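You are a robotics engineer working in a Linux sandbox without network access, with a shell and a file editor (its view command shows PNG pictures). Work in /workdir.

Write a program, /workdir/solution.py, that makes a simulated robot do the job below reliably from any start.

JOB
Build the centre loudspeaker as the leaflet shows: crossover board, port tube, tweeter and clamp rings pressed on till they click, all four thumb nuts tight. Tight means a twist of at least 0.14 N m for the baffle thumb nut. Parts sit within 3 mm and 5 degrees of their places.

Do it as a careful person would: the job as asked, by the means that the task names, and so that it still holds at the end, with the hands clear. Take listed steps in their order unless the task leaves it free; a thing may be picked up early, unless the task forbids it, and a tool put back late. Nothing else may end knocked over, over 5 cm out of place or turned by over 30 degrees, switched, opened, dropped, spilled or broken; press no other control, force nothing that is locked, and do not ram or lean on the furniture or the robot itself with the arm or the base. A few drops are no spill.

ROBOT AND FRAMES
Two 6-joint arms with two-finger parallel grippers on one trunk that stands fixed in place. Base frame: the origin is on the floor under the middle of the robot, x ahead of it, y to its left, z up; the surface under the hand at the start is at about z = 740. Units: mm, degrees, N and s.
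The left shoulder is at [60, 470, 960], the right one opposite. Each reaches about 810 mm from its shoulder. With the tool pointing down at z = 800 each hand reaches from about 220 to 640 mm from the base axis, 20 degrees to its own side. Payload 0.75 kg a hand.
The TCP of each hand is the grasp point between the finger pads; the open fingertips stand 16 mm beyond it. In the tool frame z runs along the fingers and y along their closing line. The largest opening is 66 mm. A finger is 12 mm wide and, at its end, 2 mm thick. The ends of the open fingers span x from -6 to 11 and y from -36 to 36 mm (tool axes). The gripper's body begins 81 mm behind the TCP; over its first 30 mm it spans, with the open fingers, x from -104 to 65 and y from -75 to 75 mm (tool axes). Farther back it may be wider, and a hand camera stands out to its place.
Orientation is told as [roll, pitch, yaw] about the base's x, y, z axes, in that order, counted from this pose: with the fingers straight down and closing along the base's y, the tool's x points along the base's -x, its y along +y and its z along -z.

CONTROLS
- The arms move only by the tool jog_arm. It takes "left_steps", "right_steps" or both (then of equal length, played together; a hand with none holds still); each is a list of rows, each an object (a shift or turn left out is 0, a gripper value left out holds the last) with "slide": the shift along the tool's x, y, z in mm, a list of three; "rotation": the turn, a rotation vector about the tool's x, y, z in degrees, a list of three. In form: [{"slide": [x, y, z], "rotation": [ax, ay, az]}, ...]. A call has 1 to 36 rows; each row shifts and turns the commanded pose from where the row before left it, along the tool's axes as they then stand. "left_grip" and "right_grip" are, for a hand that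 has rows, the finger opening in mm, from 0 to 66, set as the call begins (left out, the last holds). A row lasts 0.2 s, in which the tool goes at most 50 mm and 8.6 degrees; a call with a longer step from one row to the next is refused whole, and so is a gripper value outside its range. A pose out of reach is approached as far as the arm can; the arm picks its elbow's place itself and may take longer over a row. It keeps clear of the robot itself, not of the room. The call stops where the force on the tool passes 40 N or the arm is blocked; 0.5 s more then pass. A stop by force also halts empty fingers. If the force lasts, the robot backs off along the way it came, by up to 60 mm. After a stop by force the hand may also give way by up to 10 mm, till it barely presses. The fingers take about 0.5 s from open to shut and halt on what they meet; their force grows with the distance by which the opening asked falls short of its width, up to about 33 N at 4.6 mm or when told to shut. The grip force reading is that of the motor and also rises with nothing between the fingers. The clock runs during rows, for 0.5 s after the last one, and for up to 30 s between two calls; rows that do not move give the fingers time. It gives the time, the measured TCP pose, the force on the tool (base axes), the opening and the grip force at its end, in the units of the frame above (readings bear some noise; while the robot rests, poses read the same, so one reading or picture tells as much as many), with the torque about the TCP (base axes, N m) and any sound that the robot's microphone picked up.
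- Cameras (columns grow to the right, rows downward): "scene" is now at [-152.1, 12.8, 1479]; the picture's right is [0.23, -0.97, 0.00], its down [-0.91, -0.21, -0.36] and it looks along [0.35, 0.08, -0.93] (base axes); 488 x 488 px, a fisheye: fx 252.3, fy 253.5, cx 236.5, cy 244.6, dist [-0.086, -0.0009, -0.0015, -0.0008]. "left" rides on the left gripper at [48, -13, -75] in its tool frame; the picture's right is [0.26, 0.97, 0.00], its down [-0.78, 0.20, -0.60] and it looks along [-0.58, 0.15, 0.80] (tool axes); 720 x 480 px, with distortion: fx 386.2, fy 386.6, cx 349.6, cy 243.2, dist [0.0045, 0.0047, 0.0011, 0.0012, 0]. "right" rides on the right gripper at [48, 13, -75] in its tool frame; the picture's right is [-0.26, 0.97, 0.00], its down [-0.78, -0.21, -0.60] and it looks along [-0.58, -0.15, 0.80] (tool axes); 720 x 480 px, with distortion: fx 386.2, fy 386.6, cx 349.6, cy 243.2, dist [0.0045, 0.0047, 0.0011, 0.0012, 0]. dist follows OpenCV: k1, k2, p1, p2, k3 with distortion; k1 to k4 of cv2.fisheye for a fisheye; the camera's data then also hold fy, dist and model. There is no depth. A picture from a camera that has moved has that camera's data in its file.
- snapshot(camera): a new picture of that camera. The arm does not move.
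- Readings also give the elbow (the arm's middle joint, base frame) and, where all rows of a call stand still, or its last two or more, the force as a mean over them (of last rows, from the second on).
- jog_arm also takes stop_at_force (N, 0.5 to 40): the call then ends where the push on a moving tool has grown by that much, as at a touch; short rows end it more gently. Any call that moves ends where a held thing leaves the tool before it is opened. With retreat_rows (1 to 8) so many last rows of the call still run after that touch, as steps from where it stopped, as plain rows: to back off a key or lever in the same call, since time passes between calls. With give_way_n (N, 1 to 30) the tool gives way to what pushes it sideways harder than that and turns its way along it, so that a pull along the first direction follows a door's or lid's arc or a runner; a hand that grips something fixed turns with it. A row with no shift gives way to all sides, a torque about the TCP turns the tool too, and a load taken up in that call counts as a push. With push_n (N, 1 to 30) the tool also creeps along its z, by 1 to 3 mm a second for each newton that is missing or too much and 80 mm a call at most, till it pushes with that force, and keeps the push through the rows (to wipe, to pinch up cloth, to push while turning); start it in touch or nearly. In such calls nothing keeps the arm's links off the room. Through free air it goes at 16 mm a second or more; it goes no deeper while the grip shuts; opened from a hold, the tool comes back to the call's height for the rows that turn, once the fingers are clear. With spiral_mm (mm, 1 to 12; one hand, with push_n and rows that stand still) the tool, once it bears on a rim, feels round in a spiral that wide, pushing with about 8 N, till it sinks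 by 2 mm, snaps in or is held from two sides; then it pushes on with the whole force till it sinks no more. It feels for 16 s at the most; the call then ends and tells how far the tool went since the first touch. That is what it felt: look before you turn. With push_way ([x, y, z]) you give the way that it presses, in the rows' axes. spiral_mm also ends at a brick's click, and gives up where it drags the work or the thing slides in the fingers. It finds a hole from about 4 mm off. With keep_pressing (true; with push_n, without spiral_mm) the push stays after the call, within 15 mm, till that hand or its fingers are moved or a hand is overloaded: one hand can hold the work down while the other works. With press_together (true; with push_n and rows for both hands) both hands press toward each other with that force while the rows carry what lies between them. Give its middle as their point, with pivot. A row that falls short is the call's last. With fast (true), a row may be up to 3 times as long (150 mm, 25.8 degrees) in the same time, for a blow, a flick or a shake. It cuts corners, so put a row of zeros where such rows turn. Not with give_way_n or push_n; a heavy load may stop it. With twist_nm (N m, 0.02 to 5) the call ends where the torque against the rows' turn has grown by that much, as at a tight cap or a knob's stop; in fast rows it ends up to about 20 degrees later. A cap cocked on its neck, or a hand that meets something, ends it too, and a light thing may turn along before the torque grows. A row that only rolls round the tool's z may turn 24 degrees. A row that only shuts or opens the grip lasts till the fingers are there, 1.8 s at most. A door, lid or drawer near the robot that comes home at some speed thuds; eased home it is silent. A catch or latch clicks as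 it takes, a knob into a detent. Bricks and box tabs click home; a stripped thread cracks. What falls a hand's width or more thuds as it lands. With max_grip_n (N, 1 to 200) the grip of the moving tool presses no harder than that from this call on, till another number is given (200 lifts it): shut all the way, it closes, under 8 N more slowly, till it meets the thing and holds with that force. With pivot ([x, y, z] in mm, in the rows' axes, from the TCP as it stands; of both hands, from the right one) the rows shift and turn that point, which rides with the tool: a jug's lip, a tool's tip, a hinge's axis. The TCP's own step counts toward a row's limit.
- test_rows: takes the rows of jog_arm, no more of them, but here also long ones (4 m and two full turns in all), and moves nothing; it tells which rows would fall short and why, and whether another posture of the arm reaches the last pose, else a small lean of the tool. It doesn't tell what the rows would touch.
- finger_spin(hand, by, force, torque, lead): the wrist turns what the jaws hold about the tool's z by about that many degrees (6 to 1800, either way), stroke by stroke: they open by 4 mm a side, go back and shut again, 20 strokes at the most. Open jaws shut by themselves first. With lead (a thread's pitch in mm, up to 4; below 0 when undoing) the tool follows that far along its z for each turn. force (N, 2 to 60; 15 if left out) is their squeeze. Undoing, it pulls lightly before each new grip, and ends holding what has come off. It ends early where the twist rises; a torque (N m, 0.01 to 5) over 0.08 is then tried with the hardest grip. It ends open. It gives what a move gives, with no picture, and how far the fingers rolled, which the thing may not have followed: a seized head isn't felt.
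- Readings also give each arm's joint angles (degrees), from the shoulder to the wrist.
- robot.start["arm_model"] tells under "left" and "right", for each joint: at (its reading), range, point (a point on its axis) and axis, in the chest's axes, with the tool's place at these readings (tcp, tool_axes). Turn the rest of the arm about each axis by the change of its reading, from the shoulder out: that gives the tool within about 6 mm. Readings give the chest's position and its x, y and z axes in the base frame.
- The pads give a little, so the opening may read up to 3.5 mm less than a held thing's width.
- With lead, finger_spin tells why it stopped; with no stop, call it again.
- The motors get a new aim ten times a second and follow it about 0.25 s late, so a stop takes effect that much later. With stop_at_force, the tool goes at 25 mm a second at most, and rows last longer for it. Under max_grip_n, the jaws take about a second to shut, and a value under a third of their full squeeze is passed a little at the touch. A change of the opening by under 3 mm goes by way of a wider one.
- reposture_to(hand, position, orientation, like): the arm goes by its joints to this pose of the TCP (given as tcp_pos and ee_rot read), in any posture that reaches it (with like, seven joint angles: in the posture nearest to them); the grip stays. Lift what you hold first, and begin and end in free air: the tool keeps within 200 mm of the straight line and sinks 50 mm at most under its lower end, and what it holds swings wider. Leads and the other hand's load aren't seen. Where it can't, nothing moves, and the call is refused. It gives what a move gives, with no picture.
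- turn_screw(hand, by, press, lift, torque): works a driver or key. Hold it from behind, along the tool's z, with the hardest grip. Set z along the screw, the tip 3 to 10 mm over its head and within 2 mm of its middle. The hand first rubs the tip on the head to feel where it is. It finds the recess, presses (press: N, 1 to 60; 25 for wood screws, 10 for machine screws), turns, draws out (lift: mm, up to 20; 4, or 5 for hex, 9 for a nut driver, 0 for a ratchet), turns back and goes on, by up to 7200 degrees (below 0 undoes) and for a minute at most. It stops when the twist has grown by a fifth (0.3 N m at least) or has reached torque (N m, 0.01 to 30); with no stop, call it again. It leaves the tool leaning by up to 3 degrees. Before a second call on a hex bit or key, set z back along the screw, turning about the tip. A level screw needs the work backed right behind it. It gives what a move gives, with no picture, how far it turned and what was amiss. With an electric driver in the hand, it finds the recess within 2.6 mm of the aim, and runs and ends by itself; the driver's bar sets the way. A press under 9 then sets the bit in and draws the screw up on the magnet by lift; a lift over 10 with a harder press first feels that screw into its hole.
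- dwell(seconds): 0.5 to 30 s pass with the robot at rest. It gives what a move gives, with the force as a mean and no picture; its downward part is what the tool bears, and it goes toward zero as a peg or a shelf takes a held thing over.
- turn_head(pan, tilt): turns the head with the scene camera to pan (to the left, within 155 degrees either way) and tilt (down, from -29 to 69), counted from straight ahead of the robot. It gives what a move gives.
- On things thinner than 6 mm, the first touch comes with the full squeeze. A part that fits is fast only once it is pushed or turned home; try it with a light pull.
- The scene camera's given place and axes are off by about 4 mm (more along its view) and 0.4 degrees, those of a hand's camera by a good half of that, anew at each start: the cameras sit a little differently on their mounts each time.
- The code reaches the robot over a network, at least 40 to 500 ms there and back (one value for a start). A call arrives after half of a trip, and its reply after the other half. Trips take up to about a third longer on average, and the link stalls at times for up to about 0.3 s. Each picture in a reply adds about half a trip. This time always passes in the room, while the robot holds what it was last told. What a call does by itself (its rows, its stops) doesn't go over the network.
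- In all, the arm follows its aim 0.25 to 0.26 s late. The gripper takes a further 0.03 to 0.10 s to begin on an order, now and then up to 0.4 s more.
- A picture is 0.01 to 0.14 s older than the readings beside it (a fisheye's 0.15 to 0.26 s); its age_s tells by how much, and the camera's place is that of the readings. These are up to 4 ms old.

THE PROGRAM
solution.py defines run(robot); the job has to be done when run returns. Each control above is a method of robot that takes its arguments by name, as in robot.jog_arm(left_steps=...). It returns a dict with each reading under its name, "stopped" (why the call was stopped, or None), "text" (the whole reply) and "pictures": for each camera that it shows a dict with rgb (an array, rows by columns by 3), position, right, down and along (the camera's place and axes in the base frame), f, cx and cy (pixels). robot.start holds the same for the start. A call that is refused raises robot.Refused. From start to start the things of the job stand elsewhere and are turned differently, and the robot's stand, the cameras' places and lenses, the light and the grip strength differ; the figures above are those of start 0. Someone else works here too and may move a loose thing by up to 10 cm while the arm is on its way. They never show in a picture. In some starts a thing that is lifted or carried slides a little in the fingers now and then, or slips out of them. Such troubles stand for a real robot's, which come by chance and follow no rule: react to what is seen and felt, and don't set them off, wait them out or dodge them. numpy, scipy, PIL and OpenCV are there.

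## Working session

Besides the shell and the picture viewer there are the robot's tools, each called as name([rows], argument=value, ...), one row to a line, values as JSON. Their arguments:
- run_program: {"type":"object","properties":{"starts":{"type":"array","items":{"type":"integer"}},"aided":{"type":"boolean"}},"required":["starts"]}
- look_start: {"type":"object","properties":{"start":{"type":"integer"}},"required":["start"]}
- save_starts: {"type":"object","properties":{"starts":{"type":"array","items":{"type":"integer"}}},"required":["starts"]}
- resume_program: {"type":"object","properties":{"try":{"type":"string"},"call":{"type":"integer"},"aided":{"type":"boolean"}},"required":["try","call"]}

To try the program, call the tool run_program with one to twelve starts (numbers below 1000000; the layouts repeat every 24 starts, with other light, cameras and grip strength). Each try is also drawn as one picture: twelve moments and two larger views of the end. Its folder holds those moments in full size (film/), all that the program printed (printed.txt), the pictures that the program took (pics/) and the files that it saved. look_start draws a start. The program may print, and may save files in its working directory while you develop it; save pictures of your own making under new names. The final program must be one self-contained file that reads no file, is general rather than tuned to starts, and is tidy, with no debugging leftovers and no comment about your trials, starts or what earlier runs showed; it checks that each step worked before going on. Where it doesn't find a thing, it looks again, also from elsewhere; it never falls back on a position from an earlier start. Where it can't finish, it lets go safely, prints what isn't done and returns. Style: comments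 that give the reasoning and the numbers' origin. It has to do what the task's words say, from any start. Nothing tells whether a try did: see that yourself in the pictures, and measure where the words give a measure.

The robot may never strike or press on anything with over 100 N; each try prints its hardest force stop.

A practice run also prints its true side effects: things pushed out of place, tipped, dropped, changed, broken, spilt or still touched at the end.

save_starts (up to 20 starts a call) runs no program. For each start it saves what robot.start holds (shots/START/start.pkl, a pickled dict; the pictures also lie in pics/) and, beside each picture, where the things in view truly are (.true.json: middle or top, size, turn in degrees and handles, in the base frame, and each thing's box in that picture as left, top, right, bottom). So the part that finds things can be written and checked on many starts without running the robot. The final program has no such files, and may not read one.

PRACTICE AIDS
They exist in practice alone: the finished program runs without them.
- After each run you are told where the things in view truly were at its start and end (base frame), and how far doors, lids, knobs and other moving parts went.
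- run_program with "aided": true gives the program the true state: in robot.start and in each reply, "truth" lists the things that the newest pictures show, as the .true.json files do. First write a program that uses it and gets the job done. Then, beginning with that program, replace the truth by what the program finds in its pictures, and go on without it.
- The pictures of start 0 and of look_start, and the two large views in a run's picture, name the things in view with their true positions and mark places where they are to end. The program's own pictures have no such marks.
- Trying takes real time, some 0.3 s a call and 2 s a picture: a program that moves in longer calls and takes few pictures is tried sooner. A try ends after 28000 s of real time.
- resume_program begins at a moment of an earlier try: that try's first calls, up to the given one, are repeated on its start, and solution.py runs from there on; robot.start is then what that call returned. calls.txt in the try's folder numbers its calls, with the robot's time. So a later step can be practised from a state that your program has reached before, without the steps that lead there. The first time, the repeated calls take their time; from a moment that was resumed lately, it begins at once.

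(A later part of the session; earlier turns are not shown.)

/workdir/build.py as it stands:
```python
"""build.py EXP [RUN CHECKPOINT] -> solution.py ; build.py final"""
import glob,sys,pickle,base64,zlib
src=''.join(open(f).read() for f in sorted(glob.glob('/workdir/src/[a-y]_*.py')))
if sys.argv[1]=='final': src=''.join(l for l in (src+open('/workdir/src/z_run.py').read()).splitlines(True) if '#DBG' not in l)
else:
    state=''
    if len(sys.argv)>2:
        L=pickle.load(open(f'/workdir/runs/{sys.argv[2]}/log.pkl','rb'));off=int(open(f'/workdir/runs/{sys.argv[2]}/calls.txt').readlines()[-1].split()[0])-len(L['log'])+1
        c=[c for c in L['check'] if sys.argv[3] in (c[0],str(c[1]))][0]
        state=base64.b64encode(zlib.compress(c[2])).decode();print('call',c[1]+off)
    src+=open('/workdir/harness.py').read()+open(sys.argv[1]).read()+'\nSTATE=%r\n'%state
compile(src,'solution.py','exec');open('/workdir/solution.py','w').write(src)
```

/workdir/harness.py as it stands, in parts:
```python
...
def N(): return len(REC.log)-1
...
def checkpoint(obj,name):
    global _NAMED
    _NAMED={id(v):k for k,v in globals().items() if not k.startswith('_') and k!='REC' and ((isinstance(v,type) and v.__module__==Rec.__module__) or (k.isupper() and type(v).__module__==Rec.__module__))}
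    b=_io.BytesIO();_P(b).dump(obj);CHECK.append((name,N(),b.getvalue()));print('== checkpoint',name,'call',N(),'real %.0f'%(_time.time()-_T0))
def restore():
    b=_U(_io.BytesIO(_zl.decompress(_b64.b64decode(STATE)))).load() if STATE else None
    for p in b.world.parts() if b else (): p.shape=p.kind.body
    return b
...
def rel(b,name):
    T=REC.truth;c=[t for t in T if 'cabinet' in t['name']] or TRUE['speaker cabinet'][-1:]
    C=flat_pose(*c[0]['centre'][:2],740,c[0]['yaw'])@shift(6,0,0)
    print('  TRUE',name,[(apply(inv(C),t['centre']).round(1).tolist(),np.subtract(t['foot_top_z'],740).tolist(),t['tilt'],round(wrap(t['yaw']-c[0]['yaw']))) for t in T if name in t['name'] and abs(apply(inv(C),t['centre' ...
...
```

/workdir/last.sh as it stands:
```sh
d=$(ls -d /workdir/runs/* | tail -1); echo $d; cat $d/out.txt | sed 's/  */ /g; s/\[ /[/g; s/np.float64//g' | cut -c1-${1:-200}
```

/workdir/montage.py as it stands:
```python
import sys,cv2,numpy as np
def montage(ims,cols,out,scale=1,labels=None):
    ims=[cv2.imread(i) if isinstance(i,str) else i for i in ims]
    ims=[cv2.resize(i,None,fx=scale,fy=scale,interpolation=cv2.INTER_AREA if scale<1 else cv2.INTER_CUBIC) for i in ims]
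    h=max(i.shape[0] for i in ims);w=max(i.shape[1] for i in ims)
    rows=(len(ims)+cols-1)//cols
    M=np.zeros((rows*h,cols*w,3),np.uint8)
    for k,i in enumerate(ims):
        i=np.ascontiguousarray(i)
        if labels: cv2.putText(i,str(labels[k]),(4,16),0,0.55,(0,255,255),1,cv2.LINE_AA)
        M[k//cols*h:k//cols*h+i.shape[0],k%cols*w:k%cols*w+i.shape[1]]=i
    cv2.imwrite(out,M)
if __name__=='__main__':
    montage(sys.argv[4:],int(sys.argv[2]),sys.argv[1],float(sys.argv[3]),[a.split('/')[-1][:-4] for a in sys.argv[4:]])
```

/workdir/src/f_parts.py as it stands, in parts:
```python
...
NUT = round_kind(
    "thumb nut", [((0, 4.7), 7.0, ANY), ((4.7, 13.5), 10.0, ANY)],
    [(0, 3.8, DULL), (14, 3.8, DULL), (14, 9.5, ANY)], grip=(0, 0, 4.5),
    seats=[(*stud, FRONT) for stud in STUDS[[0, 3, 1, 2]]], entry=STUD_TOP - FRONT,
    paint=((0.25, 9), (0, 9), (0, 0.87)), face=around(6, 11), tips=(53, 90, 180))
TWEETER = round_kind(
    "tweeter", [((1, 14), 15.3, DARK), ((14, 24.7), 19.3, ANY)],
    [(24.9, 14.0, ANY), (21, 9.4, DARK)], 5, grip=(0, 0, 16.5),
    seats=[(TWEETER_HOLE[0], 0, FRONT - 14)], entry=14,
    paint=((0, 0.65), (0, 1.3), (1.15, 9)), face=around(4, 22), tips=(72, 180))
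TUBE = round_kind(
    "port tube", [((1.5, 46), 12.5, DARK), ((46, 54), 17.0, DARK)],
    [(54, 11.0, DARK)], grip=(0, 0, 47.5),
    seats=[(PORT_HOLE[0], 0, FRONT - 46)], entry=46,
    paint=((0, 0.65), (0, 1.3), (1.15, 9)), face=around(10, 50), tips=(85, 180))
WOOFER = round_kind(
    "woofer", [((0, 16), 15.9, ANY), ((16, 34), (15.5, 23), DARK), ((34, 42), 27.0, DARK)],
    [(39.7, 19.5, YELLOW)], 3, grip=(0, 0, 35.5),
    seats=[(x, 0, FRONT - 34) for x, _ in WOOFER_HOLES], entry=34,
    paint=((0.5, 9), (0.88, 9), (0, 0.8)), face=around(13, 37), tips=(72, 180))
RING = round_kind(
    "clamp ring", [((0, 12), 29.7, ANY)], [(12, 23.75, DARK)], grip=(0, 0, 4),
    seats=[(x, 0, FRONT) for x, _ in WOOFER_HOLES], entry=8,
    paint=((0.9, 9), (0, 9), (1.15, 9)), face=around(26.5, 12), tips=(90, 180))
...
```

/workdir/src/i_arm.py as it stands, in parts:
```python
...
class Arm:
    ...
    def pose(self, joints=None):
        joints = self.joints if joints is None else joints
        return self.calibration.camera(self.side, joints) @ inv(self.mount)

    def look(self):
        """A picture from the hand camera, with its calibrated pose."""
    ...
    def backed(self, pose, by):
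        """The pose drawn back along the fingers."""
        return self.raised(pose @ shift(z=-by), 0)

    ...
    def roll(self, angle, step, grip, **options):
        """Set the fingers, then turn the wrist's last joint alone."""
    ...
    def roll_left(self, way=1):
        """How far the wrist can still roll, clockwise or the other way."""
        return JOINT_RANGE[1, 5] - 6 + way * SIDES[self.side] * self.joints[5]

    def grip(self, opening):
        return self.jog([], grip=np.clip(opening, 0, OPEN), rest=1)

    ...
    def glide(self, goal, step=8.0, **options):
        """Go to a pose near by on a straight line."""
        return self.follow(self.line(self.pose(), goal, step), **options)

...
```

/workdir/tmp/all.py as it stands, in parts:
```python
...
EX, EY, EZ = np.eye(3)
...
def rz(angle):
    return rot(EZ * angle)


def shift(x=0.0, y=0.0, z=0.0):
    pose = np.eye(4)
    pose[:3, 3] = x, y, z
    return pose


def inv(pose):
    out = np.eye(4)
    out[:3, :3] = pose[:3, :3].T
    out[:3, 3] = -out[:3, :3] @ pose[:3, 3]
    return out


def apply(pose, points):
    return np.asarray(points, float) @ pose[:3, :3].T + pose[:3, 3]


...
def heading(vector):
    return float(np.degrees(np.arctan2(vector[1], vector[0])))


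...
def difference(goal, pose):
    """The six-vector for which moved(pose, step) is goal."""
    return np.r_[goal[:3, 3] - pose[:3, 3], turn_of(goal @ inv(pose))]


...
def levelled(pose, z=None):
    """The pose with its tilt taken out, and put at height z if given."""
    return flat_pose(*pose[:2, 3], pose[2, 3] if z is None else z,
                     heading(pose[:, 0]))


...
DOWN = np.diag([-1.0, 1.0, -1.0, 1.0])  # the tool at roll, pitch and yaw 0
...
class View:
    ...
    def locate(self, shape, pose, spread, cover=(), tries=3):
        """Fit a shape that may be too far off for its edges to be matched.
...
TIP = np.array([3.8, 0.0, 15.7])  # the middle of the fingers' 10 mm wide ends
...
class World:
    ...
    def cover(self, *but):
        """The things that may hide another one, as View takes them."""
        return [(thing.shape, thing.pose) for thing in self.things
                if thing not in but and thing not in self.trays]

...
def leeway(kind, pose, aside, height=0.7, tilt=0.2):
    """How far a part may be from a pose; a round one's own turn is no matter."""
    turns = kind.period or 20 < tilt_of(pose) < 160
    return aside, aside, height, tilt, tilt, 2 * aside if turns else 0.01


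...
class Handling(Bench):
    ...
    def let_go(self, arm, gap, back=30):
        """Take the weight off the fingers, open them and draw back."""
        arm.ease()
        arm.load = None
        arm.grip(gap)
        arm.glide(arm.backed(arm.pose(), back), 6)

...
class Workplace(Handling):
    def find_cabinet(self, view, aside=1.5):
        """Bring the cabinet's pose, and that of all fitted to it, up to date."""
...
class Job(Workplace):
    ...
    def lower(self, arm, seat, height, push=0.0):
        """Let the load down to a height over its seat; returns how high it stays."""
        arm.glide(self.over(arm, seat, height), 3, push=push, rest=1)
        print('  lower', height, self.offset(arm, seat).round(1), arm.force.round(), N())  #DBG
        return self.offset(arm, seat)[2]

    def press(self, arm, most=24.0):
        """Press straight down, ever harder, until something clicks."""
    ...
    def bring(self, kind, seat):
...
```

```bash
cd /workdir && cat src/j_grasps.py src/k_bench.py src/l_handling.py
```

```text
# ----------------------------------------------------------------------------
# Ways to hold a part. Leaning the hand about its closing line adds reach.
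# ----------------------------------------------------------------------------

# Beyond about 40 degrees the hand camera or its bracket meets the bench.
LEANS = (0, 10, -10, 20, -20, 30, -30, 40, -40)
# How far the fingers open beyond the part, the room that they then keep from
# other things, and the cost of having to do with so little.
ROOM_TO_TAKE = ((22, 5.0, 0.0), (13, 3.0, 1.5), (9, 1.0, 5.0))
ROOM_TO_LEAVE = ((9, 4.0, 0.0), (6, 2.0, 1.0), (4, 0.5, 3.0))

Grasp = collections.namedtuple("Grasp", "cost arm tool gap")


def upright_grasp(kind, yaw, lean):
    """The tool's pose in the frame of a part that stands upright."""
    # A leaning finger reaches deepest with one corner, so that is put on the
    # part. Long parts are taken off centre, to bring their near end into view.
    contact = TIP + EX * (np.clip(-lean / 8, -3.3, 3.3) - 9 * (kind in (BRACE, PAD)))
    if kind is NUT and not lean:
        contact[0] = 1.0  # as near to the wrist's axis as the fingertips allow
    return shift(*kind.grip) @ rz(yaw) @ ry(lean) @ DOWN @ shift(*-contact)


def judge(arm, part, tool, rooms, cost):
    """The grasp with the most room that a tool pose allows, if it allows any."""
    for spare, margin, extra in rooms:
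        gap = min(part.kind.width + spare, OPEN)
        if arm.world.clearance(arm.points(tool, gap, margin), (part,), 2) > 0:
            blind = not arm.preview(tool @ shift(z=-45)).shows(
                apply(tool, [TIP]), arm.world.cover(part))[0]
            return Grasp(cost + extra + 8 * blind, arm, tool, gap)
    return None


def grasps(arms, part, pose, rooms, leans=LEANS):
    """For each way to hold an upright part at a pose, the cheapest grasp.

    The ways are keyed so that a part taken by one can be put down by the
    grasp with the same key at another pose.
    """
    kind, options = part.kind, []
    yaws = (90, 270) if kind.flat_sided else range(0, 360, 15)
    for arm, yaw, lean in itertools.product(arms, yaws, leans):
        tool = pose @ upright_grasp(kind, yaw, lean)
        if arm.reaches(shift(z=15) @ tool):
            key = arm.side, lean, kind.period and yaw % kind.period
            # Leaning toward the camera's side shows the part too much edge on.
            cost = arm.effort(tool) + abs(lean) / 8 + max(-lean, 0) / 10
            options.append((cost, key, arm, tool))
    best = {}
    for cost, key, arm, tool in sorted(options, key=lambda option: option[0]):
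        if key not in best or cost < best[key].cost:
            grasp = judge(arm, part, tool, rooms, cost)
            if grasp and (key not in best or grasp.cost < best[key].cost):
                best[key] = grasp
    return best


def best_pair(takes, leaves):
    """The cheapest pair of grasps that hold the part in the same way."""
    return min(((takes[key], leaves[key]) for key in takes if key in leaves),
               key=lambda pair: pair[0].cost + pair[1].cost, default=None)


# ----------------------------------------------------------------------------
# Getting to know the bench: the large things, the arms' errors, the parts.
# ----------------------------------------------------------------------------


class Bench:
    def __init__(self, robot):
        self.robot = robot
        self.world = World()
        self.calibration = Calibration({
            side: inv(read_pose(side, robot.start))
            @ View(robot.start["pictures"][side]).given for side in SIDES})
        self.arms = [Arm(robot, side, self.calibration, self.world) for side in SIDES]
        self.cabinet = None
        self.views = []  # pictures that still show the loose parts as they lie
        self.dice = np.random.default_rng(1)  # so that no two searches are alike
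        self.busy = None  # the arm that is not parked

    def use(self, arm):
        """Make room for an arm."""
        if self.busy not in (None, arm):
            self.busy.park()
        self.busy = arm
        return arm

    def head_view(self, pan=0, tilt=48):
        self.use(None)
        self.robot.turn_head(pan=pan, tilt=tilt)
        self.robot.dwell(seconds=0.5)
        return View(self.robot.snapshot(camera="scene")["pictures"]["scene"])

    def find_large_things(self):
        for arm in self.arms:
            arm.find_fingers([View(self.robot.start["pictures"][arm.side])])
            arm.park()
        wanted = {
            "cabinet": (rim_shape(), (300, 700), (-300, 400), (-90, 85)),
            "driver tray": (tray_shape(135, 125, NESTS), (350, 650), (-550, 0),
                            (-25, 25)),
            "panel tray": (tray_shape(150, 140), (350, 650), (150, 650), (-25, 25)),
            "leaflet": (leaflet_shape(), (550, 900), (-250, 400), (-25, 25)),
            "front edge": (edge_shape(), (170, 390), (0, 0), (-5, 5))}
        found = {}
        for pan, tilt in ((0, 48), (15, 40), (-15, 56)):
            view = self.head_view(pan, tilt)
            for name in wanted.keys() - found.keys():
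                shape, *region = wanted[name]
                fit = view.scan(shape, TABLE, *region)
                if fit.good(0.45):
                    found[name] = Thing(name, shape, fit.pose)
            if len(found) == len(wanted):
                break
        else:
            raise Trouble(f"not to be seen: {', '.join(wanted.keys() - found.keys())}")
        self.world.edge = found.pop("front edge").pose
        self.world.things = [found[name] for name in wanted if name in found]
        self.world.trays = [found["driver tray"], found["panel tray"]]
        x, y = found["panel tray"].pose[:2, 3]
        self.world.things.append(Part(BAFFLE, view.scan(
            BAFFLE.shape, TABLE + BAFFLE_POSTS, (x - 60, x + 60), (y - 120, y + 120),
            (-25, 25)).pose))
        self.cabinet = found["cabinet"]
        self.cabinet.shape = CABINET

    def cabinet_vantages(self, arm):
        """Poses that show much of the cabinet, high enough for any error."""
        poses = []
        for x, yaw, tilt, distance in grid((-70, 0, 70), span(-140, 140, 35),
                                           (-10, 15, 40), (230, 300)):
            pose = arm.facing(apply(self.cabinet.pose, (x, 0, 40)), yaw, tilt,
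                              distance, (350, 180))
            eye = apply(inv(self.cabinet.pose) @ pose, arm.mount[:3, 3])
            if (arm.reaches(pose, REACH - 15) and abs(eye[1]) < 0.6 * eye[2]
                    and arm.points(pose)[:, 2].min() > CRUISE
                    and self.world.clearance(arm.points(pose), within=50) >= 50):
                poses.append(pose)
        return poses

    def calibrate(self):
        """Look at the cabinet from the poses that tell most about each arm."""
        seen_by_head = self.cabinet.pose
        landmark = None
        for arm in self.arms:
            self.use(arm)
            poses, views = self.cabinet_vantages(arm), []

            def news(pose):
                """What a picture from a pose would tell, less the way there."""
                joints = inverse(arm.side, pose)
                doubt = self.calibration.spread(arm.side, joints,
                                                self.cabinet.pose[:3, 3])
                return (np.linalg.slogdet(doubt + covariance(3 * SIGHTING_SPREAD))[1]
                        * bool(views) - np.abs(joints - arm.joints).max() / 300)

            for _ in range(min(14, len(poses))):
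                arm.travel(poses.pop(int(np.argmax([news(pose) for pose in poses]))))
                view = arm.look()
                doubt = self.calibration.spread(arm.side, arm.joints,
                                                self.cabinet.pose[:3, 3])
                # The head cannot tell the cabinet's two ends apart.
                turns, own = ((0, 180), 8) if landmark is None else ((0,), 2)
                doubt += covariance((own, own, 2, 0.5, 0.5, 1))
                fits = sorted((view.locate(CABINET, self.cabinet.pose @ rz(turn),
                                           doubt, tries=6) for turn in turns),
                              key=lambda fit: -fit.share)
                if not fits[0].good(0.62, 120) or any(
                        fit.share > fits[0].share - 0.08 for fit in fits[1:]):
                    continue
                if landmark is None:
                    if fits[0].pose[:3, 0] @ seen_by_head[:3, 0] < 0:
                        seen_by_head = seen_by_head @ rz(180)
                    landmark = self.calibration.new_landmark(seen_by_head)
                self.calibration.add(landmark, view, fits[0])
                self.cabinet.pose = self.calibration.landmarks[landmark]
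                views.append(view)
                if len(views) == 8:
                    break
            if len(views) < 4:
                raise Trouble(f"the {arm.side} hand does not make out the cabinet")
            arm.find_fingers(views)
            arm.sample.wood = wood_in(views)
            for view in views:
                view.wood = arm.sample.wood
            self.views += views
        for view in self.views:
            view.camera = self.calibration.camera(view.side, view.joints)
        # What the head saw is off by as much as it was for the cabinet.
        error = shift(*(self.cabinet.pose - seen_by_head)[:3, 3])
        self.world.edge = error @ self.world.edge
        for thing in self.world.things:
            if thing is not self.cabinet:
                thing.pose = error @ thing.pose

    def survey(self, points, targets, distance, need, most):
        """Pictures that together show points in as much detail as is needed.

        The hands face some of the targets, from no lower than clears all
        that may stand on the bench, and take most pictures at the most.
        """
        options = []
        for arm, target, yaw, tilt in itertools.product(
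                self.arms, targets, span(-150, 150, 50), (-20, 0, 20, 42)):
            pose = arm.facing(target, yaw + self.dice.uniform(-20, 20),
                              tilt + self.dice.uniform(-8, 8), distance)
            if arm.reaches(pose, REACH - 10):
                hand = arm.points(pose)
                if (hand[:, 2].min() > TABLE + min(distance / 3, 120)
                        and self.world.clearance(hand) > 25):
                    options.append((arm, pose, arm.preview(pose).detail(
                        points, self.world.cover())))
        lack, chosen = np.full(len(points), need), []
        while options and len(chosen) < most:
            # No one picture counts for more than half of what a point needs.
            gains = [np.minimum(np.minimum(detail, need / 2), lack) for *_, detail in options]
            best = np.argmax([gain.sum() * (1.3 if option[0] is self.busy else 1)
                              for gain, option in zip(gains, options)])
            if gains[best].mean() < 0.008 * need:
                break
            lack -= gains[best]
            chosen.append(options.pop(best)[:2])
        views = []
        while chosen:
            arm, pose = chosen.pop(int(np.argmin([
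                np.abs(inverse(arm.side, pose) - arm.joints).max() + 999 * (arm is not self.busy)
                for arm, pose in chosen])))
            self.use(arm).travel(pose, grip=OPEN)
            views.append(arm.look())
        return views

    def look_closely(self, point, size, most=2):
        """Some pictures from near by of a thing of that size."""
        points = point + grid(*[(-size / 2, 0, size / 2)] * 2, [0])
        return self.survey(points, [point] * 2, 150 + size / 2, 3.0 * most, most)

    def sight(self, kind, cells, tips=(0,), by_colour=True):
        """Add the missing parts of a kind that are seen in some cells."""
        checked = []
        for fit in self.world.sightings(kind, self.views, cells, tips, by_colour):
            if len(self.world.parts(kind)) == len(kind.seats) or not fit.good(0.4):
                break
            middle = Part(kind, fit.pose).middle
            if (any(norm(middle - other) < 20 for other in checked)
                    or any(part.distance(middle[None]) < 2 for part in self.world.parts())):
                continue
            checked.append(middle)
            # Other things reach shares of about 0.65 from afar, and a nut is
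            # too small to tell from there which way up it lies.
            if fit.share < 0.78 or len(tips) > 1:
                views = self.look_closely(middle, kind.size)
                self.views += views
                close = self.world.sightings(kind, views, self.world.ground([middle]),
                                             tips, by_colour) if views else []
                if not close or not close[0].good(0.62):
                    continue
                fit = close[0]
            self.world.things.append(Part(kind, fit.pose))

    def find_parts(self):
        """Look all over the bench until every loose part is found."""
        cells = self.world.cells()
        baffle, = self.world.parts(BAFFLE)
        for attempt in range(3):
            self.views += self.survey(cells + 10 * EZ, cells[attempt::5], 330, 1.7, 14)
            for tray in self.world.trays:
                fit = fit_in_all(self.views, tray.shape, tray.pose,
                                 (5, 5, 0.1, 0.01, 0.01, 1), self.world.cover())
                tray.pose = fit.pose if fit.good(0.4) else tray.pose
            baffle.pose = max((fit_in_all(self.views, baffle.shape, baffle.pose @ rz(turn),
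                                          (10, 8, 0.5, 0.1, 0.1, 2)) for turn in (0, 180)),
                              key=lambda fit: fit.share).pose
            # Nuts come last: known parts then hide what might pass for one.
            for kind in sorted(self.missing(), key=lambda kind: kind is NUT):
                tipped = kind is NUT or attempt == 2
                self.sight(kind, cells, (0, *kind.tips * tipped))
            if not self.missing():
                return

    def missing(self):
        return [kind for kind in KINDS if len(self.world.parts(kind)) < len(kind.seats)]


# ----------------------------------------------------------------------------
# Picking parts up and putting them down on the bench.
# ----------------------------------------------------------------------------


class Lost(Trouble):
    """A part is not where it was believed to be."""

    def __init__(self, part, how):
        super().__init__(f"the {part.name} {how}")
        self.part = part


class Handling(Bench):
    def watch(self, arm, part, aside):
        """Bring a loose part's pose up to date from a new picture."""
        fit = arm.look().locate(part.kind.shape, part.pose,
                                leeway(part.kind, part.pose, aside), self.world.cover(part))
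        if not fit.good(0.5):
            raise Lost(part, "is no longer where it lay")
        part.pose = fit.pose

    def pick(self, part, grasp):
        """Take a part, looking at it on the way, and lift it."""
        arm = self.use(grasp.arm)
        hold = inv(grasp.tool) @ part.pose
        arm.travel(arm.backed(grasp.tool, 60), grip=OPEN)
        self.watch(arm, part, 3)
        arm.glide(arm.backed(part.pose @ inv(hold), 26), grip=grasp.gap)
        self.watch(arm, part, 1)
        tool = part.pose @ inv(hold)
        arm.creep(tool, (15, 5, 1.5, 0), -tool[:3, 2])
        print('  pick', part.name, arm.side, 'lean', round(180 - tilt_of(tool)), 'gap', grasp.gap, 'miss', arm.miss(tool).round(1), N())  #DBG
        arm.grip(0)
        self.views = []
        # The fingers centre the part between them; the rest of the miss stays.
        slip = apply(inv(arm.pose()), apply(tool, TIP)) - TIP
        arm.load, arm.hold = part, shift(slip[0], 0, slip[2]) @ hold
        if not arm.holds():
            self.let_go(arm, grasp.gap)
            raise Trouble(f"the fingers did not get the {part.name}")
        arm.glide(arm.raised(arm.pose(), 35), 6)
        self.check_hold(arm)

    def check_hold(self, arm):
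        """See how the part sits in the fingers now, and return the picture."""
        part, view = arm.load, arm.look()
        tool = arm.pose()
        pose = tool @ arm.hold
        # It slides along the pads, and turns most easily about the closing line.
        carry = lever(pose[:3, 3] - apply(tool, TIP)) @ both_axes(tool)
        for scale in (1, 3):
            spread = covariance(scale * np.array([1.2, 0.5, 1.2, 0.8, 2.0, 1.0]))
            fit = view.locate(part.kind.shape, pose, carry @ spread @ carry.T)
            if fit.good(0.6):
                break
        print('  hold %.2f' % fit.share, fit.count, 'gap', arm.gap, difference(inv(tool) @ fit.pose, arm.hold).round(1), N())  #DBG
        if not arm.holds():
            arm.load = None
            raise Lost(part, "slipped out of the fingers")
        if fit.good(0.4):
            part.pose, arm.hold = fit.pose, inv(tool) @ fit.pose
        return view

    def let_go(self, arm, gap, back=30):
        """Take the weight off the fingers, open them and draw back."""
        arm.ease()
        arm.load = None
        arm.grip(gap)
        arm.glide(arm.backed(arm.pose(), back), 6)

    def put_down(self, arm, pose, gap):
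        """Set the held part down on the bench."""
        part = arm.load
        arm.travel(shift(z=25) @ pose @ inv(arm.hold))
        self.check_hold(arm)
        tool = pose @ inv(arm.hold)
        arm.creep(tool, (8, 3))
        arm.glide(shift(z=-2.5) @ tool, 2, push=0)
        self.let_go(arm, gap)
        part.pose = pose
        self.watch(arm, part, 2)

    def spots(self, part, sides, wish):
        """Free places for a part that some arms reach, the best first.

        wish gives the cost of places for what is to come after.
        """
        low, high = sorted(tray.pose[1, 3] for tray in self.world.trays)
        places = grid(span(240, 660, 10), span(low - 100, high + 100, 10),
                      range(0, 180, 15) if part.kind.period else [0])
        points = self.world.ground(places)
        hull = cv2.convexHull(np.float32(part.shape.samples[:, :2]))[:, 0]
        hull = hull[::len(hull) // 12 + 1]
        outline = placed(places, np.vstack([hull, (hull + np.roll(hull, 1, 0)) / 2, hull / 3]))
        room = self.world.inboard(outline) - 15
        for thing in self.world.things:
            if thing in self.world.trays:
                inside = np.sign(thing.outside(points))[:, None]
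                room = np.minimum(room, inside * thing.outside(outline) + 6)
                for centre, _, radii in thing.shape.cones:
                    room = np.minimum(room, 8 - radii[0] + norm(
                        apply(inv(thing.pose), outline)[..., :2] - centre))
            elif thing is not part:
                room = np.minimum(room, thing.outside(outline) - thing.shape.bounds[1][2] / 8)
        room = room.min(1)
        apart = distances(points)[[side in sides for side in SIDES]].min(0)
        cost = (lean_for(apart) / 8 + wish(points) - np.minimum(room, 30) / 12
                + norm(points - part.middle) / 200)
        tried = []
        for n in np.argsort(cost)[room[np.argsort(cost)] > 12]:
            if all(norm(places[n] - other) > 28 for other in tried):
                tried.append(places[n])
                yield flat_pose(*points[n], places[n, 2])
            if len(tried) == 40:
                return

    def move_aside(self, part, wish):
        """Carry an upright part to a better place; False if there is no way."""
        takes = grasps(self.arms, part, part.pose, ROOM_TO_TAKE)
        arms = {grasp.arm for grasp in takes.values()}
        for pose in self.spots(part, [arm.side for arm in arms], wish) if takes else ():
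            pair = best_pair(takes, grasps(arms, part, pose, ROOM_TO_LEAVE[:1]))
            if pair:
                take, leave = pair
                pose = leave.tool @ inv(take.tool) @ part.pose
                print('aside', part.name, part.middle.round(), pose[:3, 3].round())  #DBG
                self.pick(part, take)
                self.put_down(take.arm, pose, leave.gap)
                return True
        return False


def lean_for(distance):
    """About how far a hand must lean to reach that far from its shoulder."""
    return np.maximum(distance - (REACH - 30), 0) / np.radians(HAND)


def near(side):
    """A wish for places where that arm can take a part with its hand upright."""
    return lambda points: lean_for(norm((points - shoulder(side))[:, :2])) / 4
```

```bash
cd /workdir && cat src/m_cabinet.py src/n_job.py exp5.py exp6.py
```

```text
# ----------------------------------------------------------------------------
# Drawing the cabinet near. The nuts can only be spun with the hand upright,
# and the cabinet often stands too far back for that.
# ----------------------------------------------------------------------------

UPRIGHT_REACH = 560.0  # from the shoulder, seen from above, at the studs' height
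FOOTPRINT = np.array([(x, y, 0) for x in span(-145, 145, 37) for y in (-55, 55)]
                     + [(x, y, 0) for x in (-145, 145) for y in (-27, 0, 27)], float)
OUTLINE = Shape()
OUTLINE.box((-157, 145), (-55, 55), (0, 1))


def slide_length(change):
    """How far the cabinet's ends go in a change of its place."""
    return norm(change[..., :2]) + 145 * np.abs(np.radians(wrap(change[..., 2])))


class Workplace(Handling):
    def find_cabinet(self, view, aside=1.5):
        """Bring the cabinet's pose, and that of all fitted to it, up to date."""
        closed = any(part.seat is not None for part in self.world.parts(BAFFLE))
        cover = self.world.cover(self.cabinet, *self.world.parts(BAFFLE) * closed)
        for spread in (aside, 4 * aside):
            fit = view.locate(CLOSED_CABINET if closed else CABINET,
                              levelled(self.cabinet.pose, TABLE),
                              (spread, spread, 0.4, 0.1, 0.1, spread / 3), cover)
            if fit.good(0.55, 60):
                self.cabinet.pose = fit.pose
                for part in self.world.parts():
                    if part.seat is not None:
                        part.pose = fit.pose @ part.seat
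                return fit
        return None

    def strain(self, places):
        """A cost of how hard the job is to reach with the cabinet at places."""
        def cost(distance, limit):
            return ((np.maximum(distance - limit + 45, 0) / 30) ** 2
                    + np.maximum(distance - limit, 0)).sum(-1)

        # The hand may lean a little for all but the nuts. The baffle and the
        # brace have to go in by the hand that takes them from their tray.
        own = distances(self.world.parts(BAFFLE)[0].middle).argmin()
        return (cost(distances(placed(places, STUDS)).min(0), UPRIGHT_REACH)
                + cost(distances(placed(places, [(-75, 0), (-6, 0)]))[own],
                       UPRIGHT_REACH + 25)
                + cost(distances(placed(places, [(-35, 0), (26, 0), (95, 0)])).min(0),
                       UPRIGHT_REACH + 20))

    def room_round(self, places, fixed):
        """How far the cabinet would be from some things and the bench's edge."""
        points = placed(places, FOOTPRINT)
        return np.min([thing.outside(points) for thing in fixed]
                      + [self.world.inboard(points) + 8], axis=(0, 2))

    def in_the_way(self, places, parts):
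        """For each place, which of some parts the cabinet would come too near."""
        points = placed(places, grid(span(-152, 140, 25), span(-50, 50, 25)))
        return np.array([norm((points - part.middle)[..., :2]).min(1)
                         < norm(part.shape.samples[:, :2]).max() + 20
                         for part in parts]).reshape(-1, len(places)).T

    def plan_slide(self, movable):
        """The places through which to slide the cabinet to the best one."""
        fixed = [thing for thing in self.world.things if thing is not self.cabinet
                 and thing not in movable and thing.seat is None]
        start = place_of(self.cabinet.pose)
        places = start + grid(np.arange(-300, 31, 6), np.arange(-200, 201, 8),
                              np.arange(-120, 121, 6))
        least = min(12.0, self.room_round(start[None], fixed)[0] - 1)
        places = places[self.room_round(places, fixed) >= least]
        costs = (self.strain(places) + np.abs(places - start)[:, 2] / 20
                 + np.minimum(slide_length(places - start) / 20, 2)
                 + np.maximum(12 - self.room_round(places, fixed), 0) / 4)
        order = np.argsort(costs)[:600]
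        places, costs = places[order], costs[order]
        costs += 0.7 * np.any([self.in_the_way(start + share * (places - start), movable)
                               for share in (0.33, 0.67, 1)], axis=0).sum(1)
        for goal in places[np.argsort(costs)]:
            count = int(slide_length(goal - start) // 10) + 1
            shares = np.linspace(0, 1, count + 1)[:, None]
            for bulge in sorted(grid((0, 25, 50), span(-60, 60, 15), [0]), key=norm):
                path = start + shares * (goal - start) + np.sin(np.pi * shares) * bulge
                if self.room_round(path, fixed).min() >= least - 3:
                    return path
        return start[None]

    def wall_grasp(self, path):
        """A grasp on a wall, and through how many of the places it can go."""
        way = apply(inv(pose_of(path[0])), pose_of(path[min(8, len(path) - 1)])[:3, 3])
        walls = [(x, y, 0) for x in (-108, -45, -20, 0, 25, 50, 75, 100) for y in (-50.6, 50.6)]
        walls += [(x, 0, 90) for x in (-140.7, 140.7)]
        options = []
        for arm, (x, y, yaw), turn, lean in itertools.product(
                self.arms, walls, (0, 180), (0, 12, -12, 24, -24, 34)):
            grasp = shift(x, y, RIM - 16) @ rz(yaw + turn) @ ry(lean) @ DOWN @ shift(*-TIP)
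            tools = list(itertools.takewhile(
                lambda tool: arm.reaches(tool, REACH - 8),
                (pose_of(place) @ grasp for place in path)))
            if len(tools) > 1:
                # The fingers bear least twist on the line of the pull.
                twist = abs(np.cross((x, y, 0), unit(way))[2]) + 0.3 * np.hypot(x, y)
                options.append((twist / 25 + abs(lean) / 15 + 8 * (1 - len(tools) / len(path))
                                + max(map(arm.effort, tools)) / 2, arm, tools))
        for _, arm, tools in sorted(options, key=lambda option: option[0]):
            if min(self.world.clearance(arm.points(tool, 36, 8.0), (self.cabinet,))
                   for tool in tools) > 0:
                return arm, tools[0], len(tools)
        raise Trouble("no hand gets hold of the cabinet")

    def slide(self, path):
        """Grip a wall and slide the cabinet along as much of a path as can be."""
        arm, tool, count = self.wall_grasp(path)
        hold = inv(tool) @ pose_of(path[0])
        self.use(arm).travel(arm.backed(tool, 45), grip=36)
        self.find_cabinet(arm.look())
        arm.creep(self.cabinet.pose @ inv(hold), (20, 5, 0), -tool[:3, 2])
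        arm.grip(0)
        self.views = []
        for places in np.array_split(path[1:count], count // 5 + 1):
            hold = inv(arm.pose()) @ self.cabinet.pose
            reply = arm.glide(pose_of(places[-1]) @ inv(hold), 5, touching=True, rest=1)
            self.cabinet.pose = levelled(arm.pose() @ hold, TABLE)
            if not self.find_cabinet(arm.look(), 4) or reply["stopped"]:
                break
        self.let_go(arm, 36, 45)

    def measure_cabinet(self, views=2):
        """Find the cabinet afresh with both hands, which refines their calibration."""
        landmark = None
        for arm in sorted(self.arms, key=lambda arm: arm is not self.busy):
            poses = self.cabinet_vantages(arm)
            for n in self.dice.permutation(len(poses))[:views]:
                self.use(arm).travel(poses[n], grip=OPEN)
                view = arm.look()
                fit = self.find_cabinet(view, 3)
                if fit:
                    if landmark is None:
                        landmark = self.calibration.new_landmark(levelled(fit.pose, TABLE))
                    self.calibration.add(landmark, view, fit)
        if landmark is None:
            raise Trouble("the cabinet is not where it should be")

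    def clear_way(self, path, parts):
        """Carry parts out of the cabinet's way; returns those that stay in it."""
        waiting = list(itertools.compress(parts, self.in_the_way(path[1:], parts).any(0)))
        ghosts = [Thing("way", OUTLINE, pose_of(place)) for place in path[::-3]]
        self.world.things += ghosts
        try:
            for _ in range(2):
                for part in sorted(waiting, key=lambda part: -part.kind.size):
                    seats = placed(path[-1:], [seat[:2, 3] for seat in part.kind.seats])[0]
                    seat = seats[norm(seats - part.middle).argmin()]
                    if self.move_aside(part, near(list(SIDES)[distances(seat).argmin()])):
                        waiting.remove(part)
        finally:
            self.world.things = [thing for thing in self.world.things if thing not in ghosts]
        return waiting

    def draw_near(self):
        """Clear the way and slide the cabinet to where all of it is in reach."""
        movable = [part for part in self.world.loose() if part.kind not in (BAFFLE, BRACE)]
        while True:
            path = self.plan_slide(movable)
            if slide_length(path[-1] - path[0]) < 1:
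                return
            stuck = self.clear_way(path, movable)
            if not stuck:
                break
            movable = [part for part in movable if part not in stuck]
        for _ in range(5):
            path = path[slide_length(path - place_of(self.cabinet.pose)).argmin():]
            if len(path) < 2:
                break
            path[0] = place_of(self.cabinet.pose)
            self.slide(path)
        self.measure_cabinet()


# ----------------------------------------------------------------------------
# Fitting the parts.
# ----------------------------------------------------------------------------


class Job(Workplace):
    def leaves(self, part, seat):
        """The grasps that can bring a part to a seat."""
        # The fingers thicken upward, so next to a wall a pad must go in aslant.
        slants = (0, 4, -4, 8, -8, 12, -12, 15, -15) if part.kind is PAD else (0,)
        found = {}
        for slant in slants:
            pose = self.cabinet.pose @ seat @ motion(
                np.r_[0, 0, abs(slant) / 3, 0, slant, 0], part.kind.grip * (0, 0, 0.3))
            found = grasps(self.arms, part, pose, ROOM_TO_LEAVE,
                           (0,) if part.kind is NUT else LEANS[:5])
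            if found:
                break
        return found

    def choose(self, kind, seat):
        """A part for a seat, and the grasps to take it and to leave it there."""
        for _ in range(3):
            parts = self.world.loose(kind)
            leaves = self.leaves(parts[0], seat)
            if not leaves:
                raise Trouble(f"no hand reaches the place of the {kind.name}")
            pairs = [(part, best_pair(grasps(self.arms, part, part.pose, ROOM_TO_TAKE), leaves))
                     for part in parts]
            pairs = [(part, *pair) for part, pair in pairs if pair]
            if pairs:
                return min(pairs, key=lambda pair: pair[1].cost + pair[2].cost)
            wish = near(min(leaves.values(), key=lambda grasp: grasp.cost).arm.side)
            if not any(self.move_aside(part, wish) for part in
                       sorted(parts, key=lambda part: wish(part.middle[None])[0])):
                break
        raise Trouble(f"no hand gets the {kind.name} to its place")

    def over(self, arm, seat, height=0.0):
        """The tool's pose that holds its load at a height over a seat."""
        return shift(z=height) @ self.cabinet.pose @ seat @ inv(arm.hold)

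    def offset(self, arm, seat):
        """The step from a seat to the load, in the cabinet's axes."""
        return difference(inv(self.cabinet.pose) @ arm.pose() @ arm.hold, seat)

    def line_up(self, arm, seat):
        """Bring the load to just over the rim of its seat, looking at both."""
        entry = arm.load.kind.entry
        for height in (20, 8):
            arm.glide(self.over(arm, seat, entry + height))
            fit = self.find_cabinet(self.check_hold(arm))
            print('  cab', fit and (round(fit.share, 2), fit.count), self.cabinet.pose[:3, 3].round(1), turn_of(self.cabinet.pose).round(1))  #DBG
        for height in (5, 3, 2.5, 2, 2):
            arm.glide(self.over(arm, seat, entry + height))
            print('  over', height, self.offset(arm, seat).round(1))  #DBG
            if height < 4 and norm(self.offset(arm, seat)[:2]) < 0.7:
                break

    def lower(self, arm, seat, height, push=0.0):
        """Let the load down to a height over its seat; returns how high it stays."""
        arm.glide(self.over(arm, seat, height), 3, push=push, rest=1)
        print('  lower', height, self.offset(arm, seat).round(1), arm.force.round(), N())  #DBG
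        return self.offset(arm, seat)[2]

    def press(self, arm, most=24.0):
        """Press straight down, ever harder, until something clicks."""
        clicks = arm.clicks
        for force in span(4, most, 4):
            reply = arm.follow([arm.joints], push=force, rest=2)
            print('  press', force, apply(inv(self.cabinet.pose) @ arm.pose(), TIP).round(1), arm.force.round(), arm.gap)  #DBG
            if arm.clicks > clicks or reply["stopped"]:
                break
        arm.ease()
        return arm.clicks > clicks

    def bring(self, kind, seat):
        part, take, leave = self.choose(kind, seat)
        arm = take.arm
        seat = inv(self.cabinet.pose) @ leave.tool @ inv(take.tool) @ part.pose
        self.pick(part, take)
        arm.travel(self.over(arm, seat, max(kind.entry + 22, STUD_TOP + 15 - seat[2, 3])))
        self.line_up(arm, seat)
        return arm, seat, leave.gap


def body(robot):
    b=restore()
    for kind in (PAD,BAFFLE,NUT):
        for seat in kind.seats[:1]:
            print(kind.name,N())
            arm,s,gap=b.bring(kind,seat);part=arm.load;print('slant',tilt_of(s),gap)
            checkpoint(b,'over'+kind.name)
            if kind is NUT:
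                b.lower(arm,s,6);b.lower(arm,s,0);arm.look();rel(b,'nut');checkpoint(b,'onstud');return
            h=b.lower(arm,s,max(kind.entry-10,-2))
            if h>kind.entry-6: print('stuck');arm.look();return
            b.lower(arm,s,-2)
            b.let_go(arm,gap,45);part.seat=levelled(s,seat[2,3]);v=arm.look();b.find_cabinet(v);rel(b,kind.name)
            f=v.locate(kind.shape,part.pose,(1.5,1.5,1.5,1,1,1),b.world.cover(part));print('  seen',f.share,f.count,difference(inv(b.cabinet.pose)@f.pose,part.seat))
            checkpoint(b,kind.name)
def body(robot):
    b=restore();arm=b.arms[0];arm.ease();arm.load=None;arm.grip(32);seat=NUT.seats[0];h=6
    def show(t): r=robot.log[-1][2];print(t,apply(inv(b.cabinet.pose@seat)@arm.pose(),EZ*TIP[2]).round(1),'j5 %.1f/%.1f tw %.2f'%(arm.joints[5],arm.aim[5],arm.twist),arm.gap,r['left_gripper_force'],arm.force.round(),r['time'])
    def centred(z):
        P=arm.pose();return shift(*apply(b.cabinet.pose@seat,EZ*z))@rz(heading((P@DOWN)[:,0]))@DOWN@shift(z=-TIP[2])
    arm.glide(centred(16))
    for k in range(9):
        arm.roll(-arm.roll_left(-1),23,32);show('back')
        arm.glide(centred(h+5.5));arm.glide(centred(h+4.5));show('cent')
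        r=arm.roll(arm.roll_left(),15,18.3,twist_nm=0.08);show('turn');h=max(h-.9,0)
        if k%2==0 or r['stopped']: arm.look();rel(b,'nut');print([t['yaw'] for t in robot.truth if 'cabinet' in t['name']])
        if k==3: checkpoint(b,'half')
        if r['stopped']: break
    checkpoint(b,'snug')
    arm.grip(32);arm.roll(-90,23,32);arm.glide(centred(4.5));arm.grip(0);show('grip')
    for k in range(10):
        arm.roll(3,3,0);show('tight')
        if arm.twist>.25: break
    arm.look();rel(b,'nut');print([t['yaw'] for t in robot.truth if 'cabinet' in t['name']])
    arm.grip(32);arm.glide(arm.backed(arm.pose(),40));checkpoint(b,'spun')
```

```bash
cd /workdir && ls runs | tail -5 && ls runs/017_start8 && sh last.sh | tail -32 && cat show.py
```

```text
013_start8
014_start8
015_start8
016_start8
017_start8
calls.txt
film
film.png
log.pkl
out.txt
pics
printed.txt
solution.py
turn [0.1 1.4 10.3] j5 -165.5/-166.0 tw 0.08 19.1 4.0 [3. -3. -1.] 873.1
== checkpoint half call 21 real 46
back [1.7 1.8 11.4] j5 164.9/165.5 tw 0.06 32.1 0.1 [3. -2. -5.] 877.7
cent [1. 0.7 6.6] j5 164.8/164.8 tw -0.02 32.1 0.1 [3. -3. 5.] 879.3
turn [0.6 -0.2 5.3] j5 -165.3/-166.0 tw 0.03 19.0 2.4 [2. -1. 4.] 887.5
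 TRUE nut [([-134.0, -44.0, 93.0], [86.0, 100.0], 0, 5)]
[-90.0]
back [0.7 -1.7 5.1] j5 164.7/165.4 tw 0.06 32.3 0.1 [1. -2. 4.] 893.1
cent [-0.4 0.2 6.7] j5 164.4/164.7 tw -0.06 32.3 0.1 [0. 2. 5.] 894.7
turn [0. 0.2 5.1] j5 -165.1/-165.7 tw -0.01 19.5 3.4 [-4. 7. 2.] 903.9
back [0.5 -0.8 4.8] j5 165.1/165.4 tw -0.05 32.3 0.0 [1. -1. 3.] 909.4
cent [0.2 -1. 5.2] j5 165.4/165.2 tw 0.05 32.3 0.0 [-2. 0. 4.] 911.0
 [34] jog_arm stopped=stopped in row 26 (left hand): the held thing left the tool; the commanded pose is now the measured one heard=None
turn [-0.5 3.3 3.8] j5 -143.1/-143.1 tw -0.07 18.4 0.0 [0. -2. 2.] 918.5
 TRUE nut [([-134.8, -42.8, 91.0], [84.0, 98.0], 0, 153)]
[-89.0]
== checkpoint snug call 35 real 91
grip [-0.5 -0.4 3.9] j5 -51.4/-51.9 tw 0.02 18.6 25.1 [-4. 7. 3.] 923.9
tight [-0.6 -0.5 3.7] j5 -53.5/-54.9 tw 0.16 18.6 25.0 [-4. 7. 0.] 925.6
tight [-0.6 -0.5 3.8] j5 -57.2/-57.9 tw 0.06 18.6 24.9 [-6. 10. -0.] 927.5
tight [-0.6 -0.4 3.7] j5 -59.5/-60.9 tw 0.11 18.6 25.2 [0. 2. 3.] 929.3
tight [-0.5 -0.5 3.7] j5 -62.5/-63.9 tw 0.18 18.6 24.9 [-1. 3. 6.] 931.1
tight [-0.4 -0.7 3.6] j5 -65.5/-66.9 tw 0.15 19.0 25.6 [-2. 3. 4.] 932.9
tight [-0. -1. 3.7] j5 -68.4/-69.9 tw 0.15 19.1 25.1 [-1. 4. 2.] 934.7
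tight [0.3 -1.4 3.7] j5 -71.8/-72.9 tw 0.17 19.1 25.2 [-4. 5. 0.] 936.5
tight [0.4 -1.5 3.7] j5 -75.4/-75.9 tw 0.10 18.9 25.5 [-3. 2. 3.] 938.3
tight [0.2 -0.8 3.7] j5 -78.2/-78.9 tw 0.04 18.9 24.9 [-2. 2. 4.] 940.1
tight [0.4 -1.1 3.7] j5 -81.0/-81.9 tw 0.13 18.9 24.8 [-0. 2. 4.] 941.9
 TRUE nut [([-135.0, -43.0, 91.0], [84.0, 98.0], 0, 139)]
[-90.0]
== checkpoint spun call 52 real 113
END calls 52 MB 95 real 113 cpu 1
"""show.py RUN cols scale n... (a-b ranges; suffix c: crop round fit, r: raw)"""
import sys,cv2,numpy as np,os
from replay import loadrun
from montage import montage
L=loadrun(sys.argv[1]);ims=[];lab=[]
for a in sys.argv[4:]:
    mode=a.lstrip('0123456789-');r=[int(x) for x in a[:len(a)-len(mode)].split('-')]
    for n in range(r[0],min(r[-1]+1,len(L['log']))):
        for p in L['log'][n][2].get('pictures',{}).values():
            im=cv2.imread(p['file']);F=[f for f in L['fits'] if f[0]==n];A=np.array([[1.,0,0],[0,1,0]]);size=im.shape[1::-1]
            if 'c' in mode: A=np.array([[2.,0,-360],[0,2,-60]]);size=(680,640)
            im=cv2.warpAffine(im,A,size,flags=cv2.INTER_CUBIC)
            if 'g' in mode: im=(255*(im/255)**.55).astype(np.uint8)
            for k,f in enumerate(F*('r' not in mode)):
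                for q in f[1].astype(float)@A[:,:2]+A[:,2]: cv2.circle(im,tuple((q*16).astype(int).tolist()),16,[(255,255,0),(255,0,255),(0,255,0),(0,0,255)][k%4],-1,cv2.LINE_AA,4)
            ims.append(im);lab.append('%d '%n+' '.join('%.2f'%f[2] for f in F[:5]))
if os.path.exists('tmp/m.png'): os.remove('tmp/m.png')
montage(ims,int(sys.argv[2]),'tmp/m.png',float(sys.argv[3]),lab);print(len(ims))
```

View /workdir/start0/pics/000_scene.png

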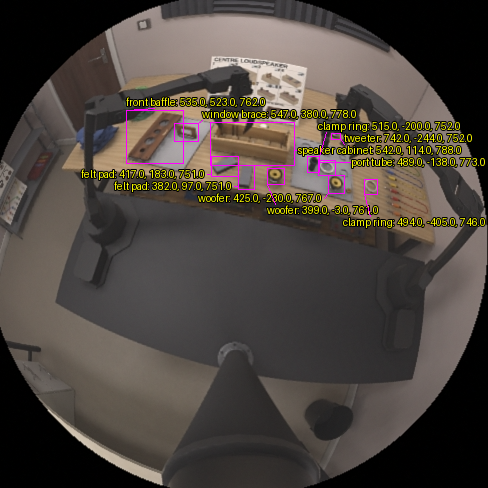

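```bash
cd /workdir && cat > exp7.py <<'E'
def body(robot):
    b=restore();arm=b.arms[0];seat=NUT.seats[0]
    def show(t): r=robot.log[-1][2];print(t,apply(inv(b.cabinet.pose@seat)@arm.pose(),EZ*TIP[2]).round(1),'j5 %.1f/%.1f tw %.2f'%(arm.joints[5],arm.aim[5],arm.twist),arm.gap,r['left_gripper_force'],arm.force.round(),r['time'])
    def centred(z):
        P=arm.pose();return shift(*apply(b.cabinet.pose@seat,EZ*z))@rz(heading((P@DOWN)[:,0]))@DOWN@shift(z=-TIP[2])
    b.find_cabinet(arm.look());print([t for t in robot.truth if 'nut' in t['name']])
    arm.glide(centred(16))
    for tw in (.12,.16,.2,.25,.3,.4):
        arm.roll(-arm.roll_left(-1)+100,23,32)
        arm.glide(centred(5.5));arm.glide(centred(4));show('cent')
        r=arm.roll(100,6,0,twist_nm=tw);show('turn %.2f'%tw)
        arm.look();rel(b,'nut')
    arm.grip(32);arm.glide(arm.backed(arm.pose(),40));checkpoint(b,'tight')
    for kind in (TWEETER,TUBE,WOOFER,RING):
        for seat in kind.seats[:1]:
            print(kind.name,N())
            arm,s,gap=b.bring(kind,seat);part=arm.load
            checkpoint(b,'over'+kind.name)
            h=b.lower(arm,s,max(kind.entry-10,-2))
            b.lower(arm,s,-2);arm.look();rel(b,kind.name)
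            if kind is not WOOFER: print(b.press(arm))
            b.let_go(arm,gap,45);part.seat=levelled(s,seat[2,3]);v=arm.look();b.find_cabinet(v);rel(b,kind.name)
            f=v.locate(kind.shape,part.pose,leeway(kind,part.pose,1.5,1.5,1),b.world.cover(part));print('  seen',f.share,f.count,difference(inv(b.cabinet.pose)@f.pose,part.seat))
            checkpoint(b,kind.name)
E
python3 build.py exp7.py 017_start8 spun
```

```text
call 454
```

resume_program(try="017_start8", call=454, aided=true)

```text
start 8: the program ran to its end; ended at 1187 s after 183 calls; force stops 1, the hardest at 40 N; side effects: none; picture: runs/018_start8/film.png
truly, at the start (base frame, mm): speaker cabinet middle [450.0, 70.0, 788.0], turned -90.0 degrees; window brace middle [462.0, 330.0, 778.0], turned 0.0 degrees; front baffle middle [430.0, 470.0, 762.0], turned 0.0 degrees; felt pad middle [320.0, 330.0, 757.0], turned 0.0 degrees; felt pad middle [607.0, 148.0, 751.0], turned 126.0 degrees; woofer middle [342.0, 105.0, 761.0], turned -114.0 degrees; woofer middle [612.0, -223.0, 761.0], turned -48.0 degrees; crossover board middle [536.0, 370.0, 757.0], turned -95.0 degrees; tweeter middle [336.0, -262.0, 758.0], turned -176.0 degrees; port tube middle [410.0, -208.0, 773.0], turned -171.0 degrees; clamp ring middle [605.0, -136.0, 746.0], turned 86.0 degrees; clamp ring middle [396.0, -398.0, 746.0], turned -92.0 degrees; baffle thumb nut middle [472.0, -95.0, 750.0], turned -170.0 degrees; baffle thumb nut middle [528.0, -85.0, 747.0], turned 18.0 degrees; baffle thumb nut middle [520.0, -197.0, 753.0], turned -129.0 degrees; speaker driver tray middle [420.0, -240.0, 746.0], turned -90.0 degrees
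truly, at the end (base frame, mm): speaker cabinet middle [305.0, 52.0, 788.0], turned -97.0 degrees; front baffle middle [305.0, 45.0, 819.0], turned -97.0 degrees; felt pad middle [607.0, 148.0, 751.0], turned 126.0 degrees; woofer middle [310.0, 91.0, 811.0], turned -165.0 degrees; woofer middle [612.0, -223.0, 761.0], turned -48.0 degrees; tweeter middle [303.0, 31.0, 822.0], turned -152.0 degrees; port tube middle [317.0, 169.0, 838.0], turned 45.0 degrees; clamp ring middle [310.0, 91.0, 830.0], turned 111.0 degrees; baffle thumb nut middle [472.0, -95.0, 750.0], turned -170.0 degrees; baffle thumb nut middle [528.0, -85.0, 747.0], turned 18.0 degrees; baffle thumb nut middle [520.0, -197.0, 753.0], turned -129.0 degrees; speaker panel tray middle [430.0, 395.0, 749.0], turned -90.0 degrees; speaker driver tray middle [420.0, -240.0, 746.0], turned -90.0 degrees; blue gig t-shirt middle [392.0, 799.0, 793.0], its own corners (two of the hem, then the upper outer ends) [[482.0, 769.0, 742.0], [437.0, 787.0, 741.0], [468.0, 859.0, 755.0], [470.0, 837.0, 742.0]], the middle of its top edge [350.0, 798.0, 838.0], 10% lying open
```

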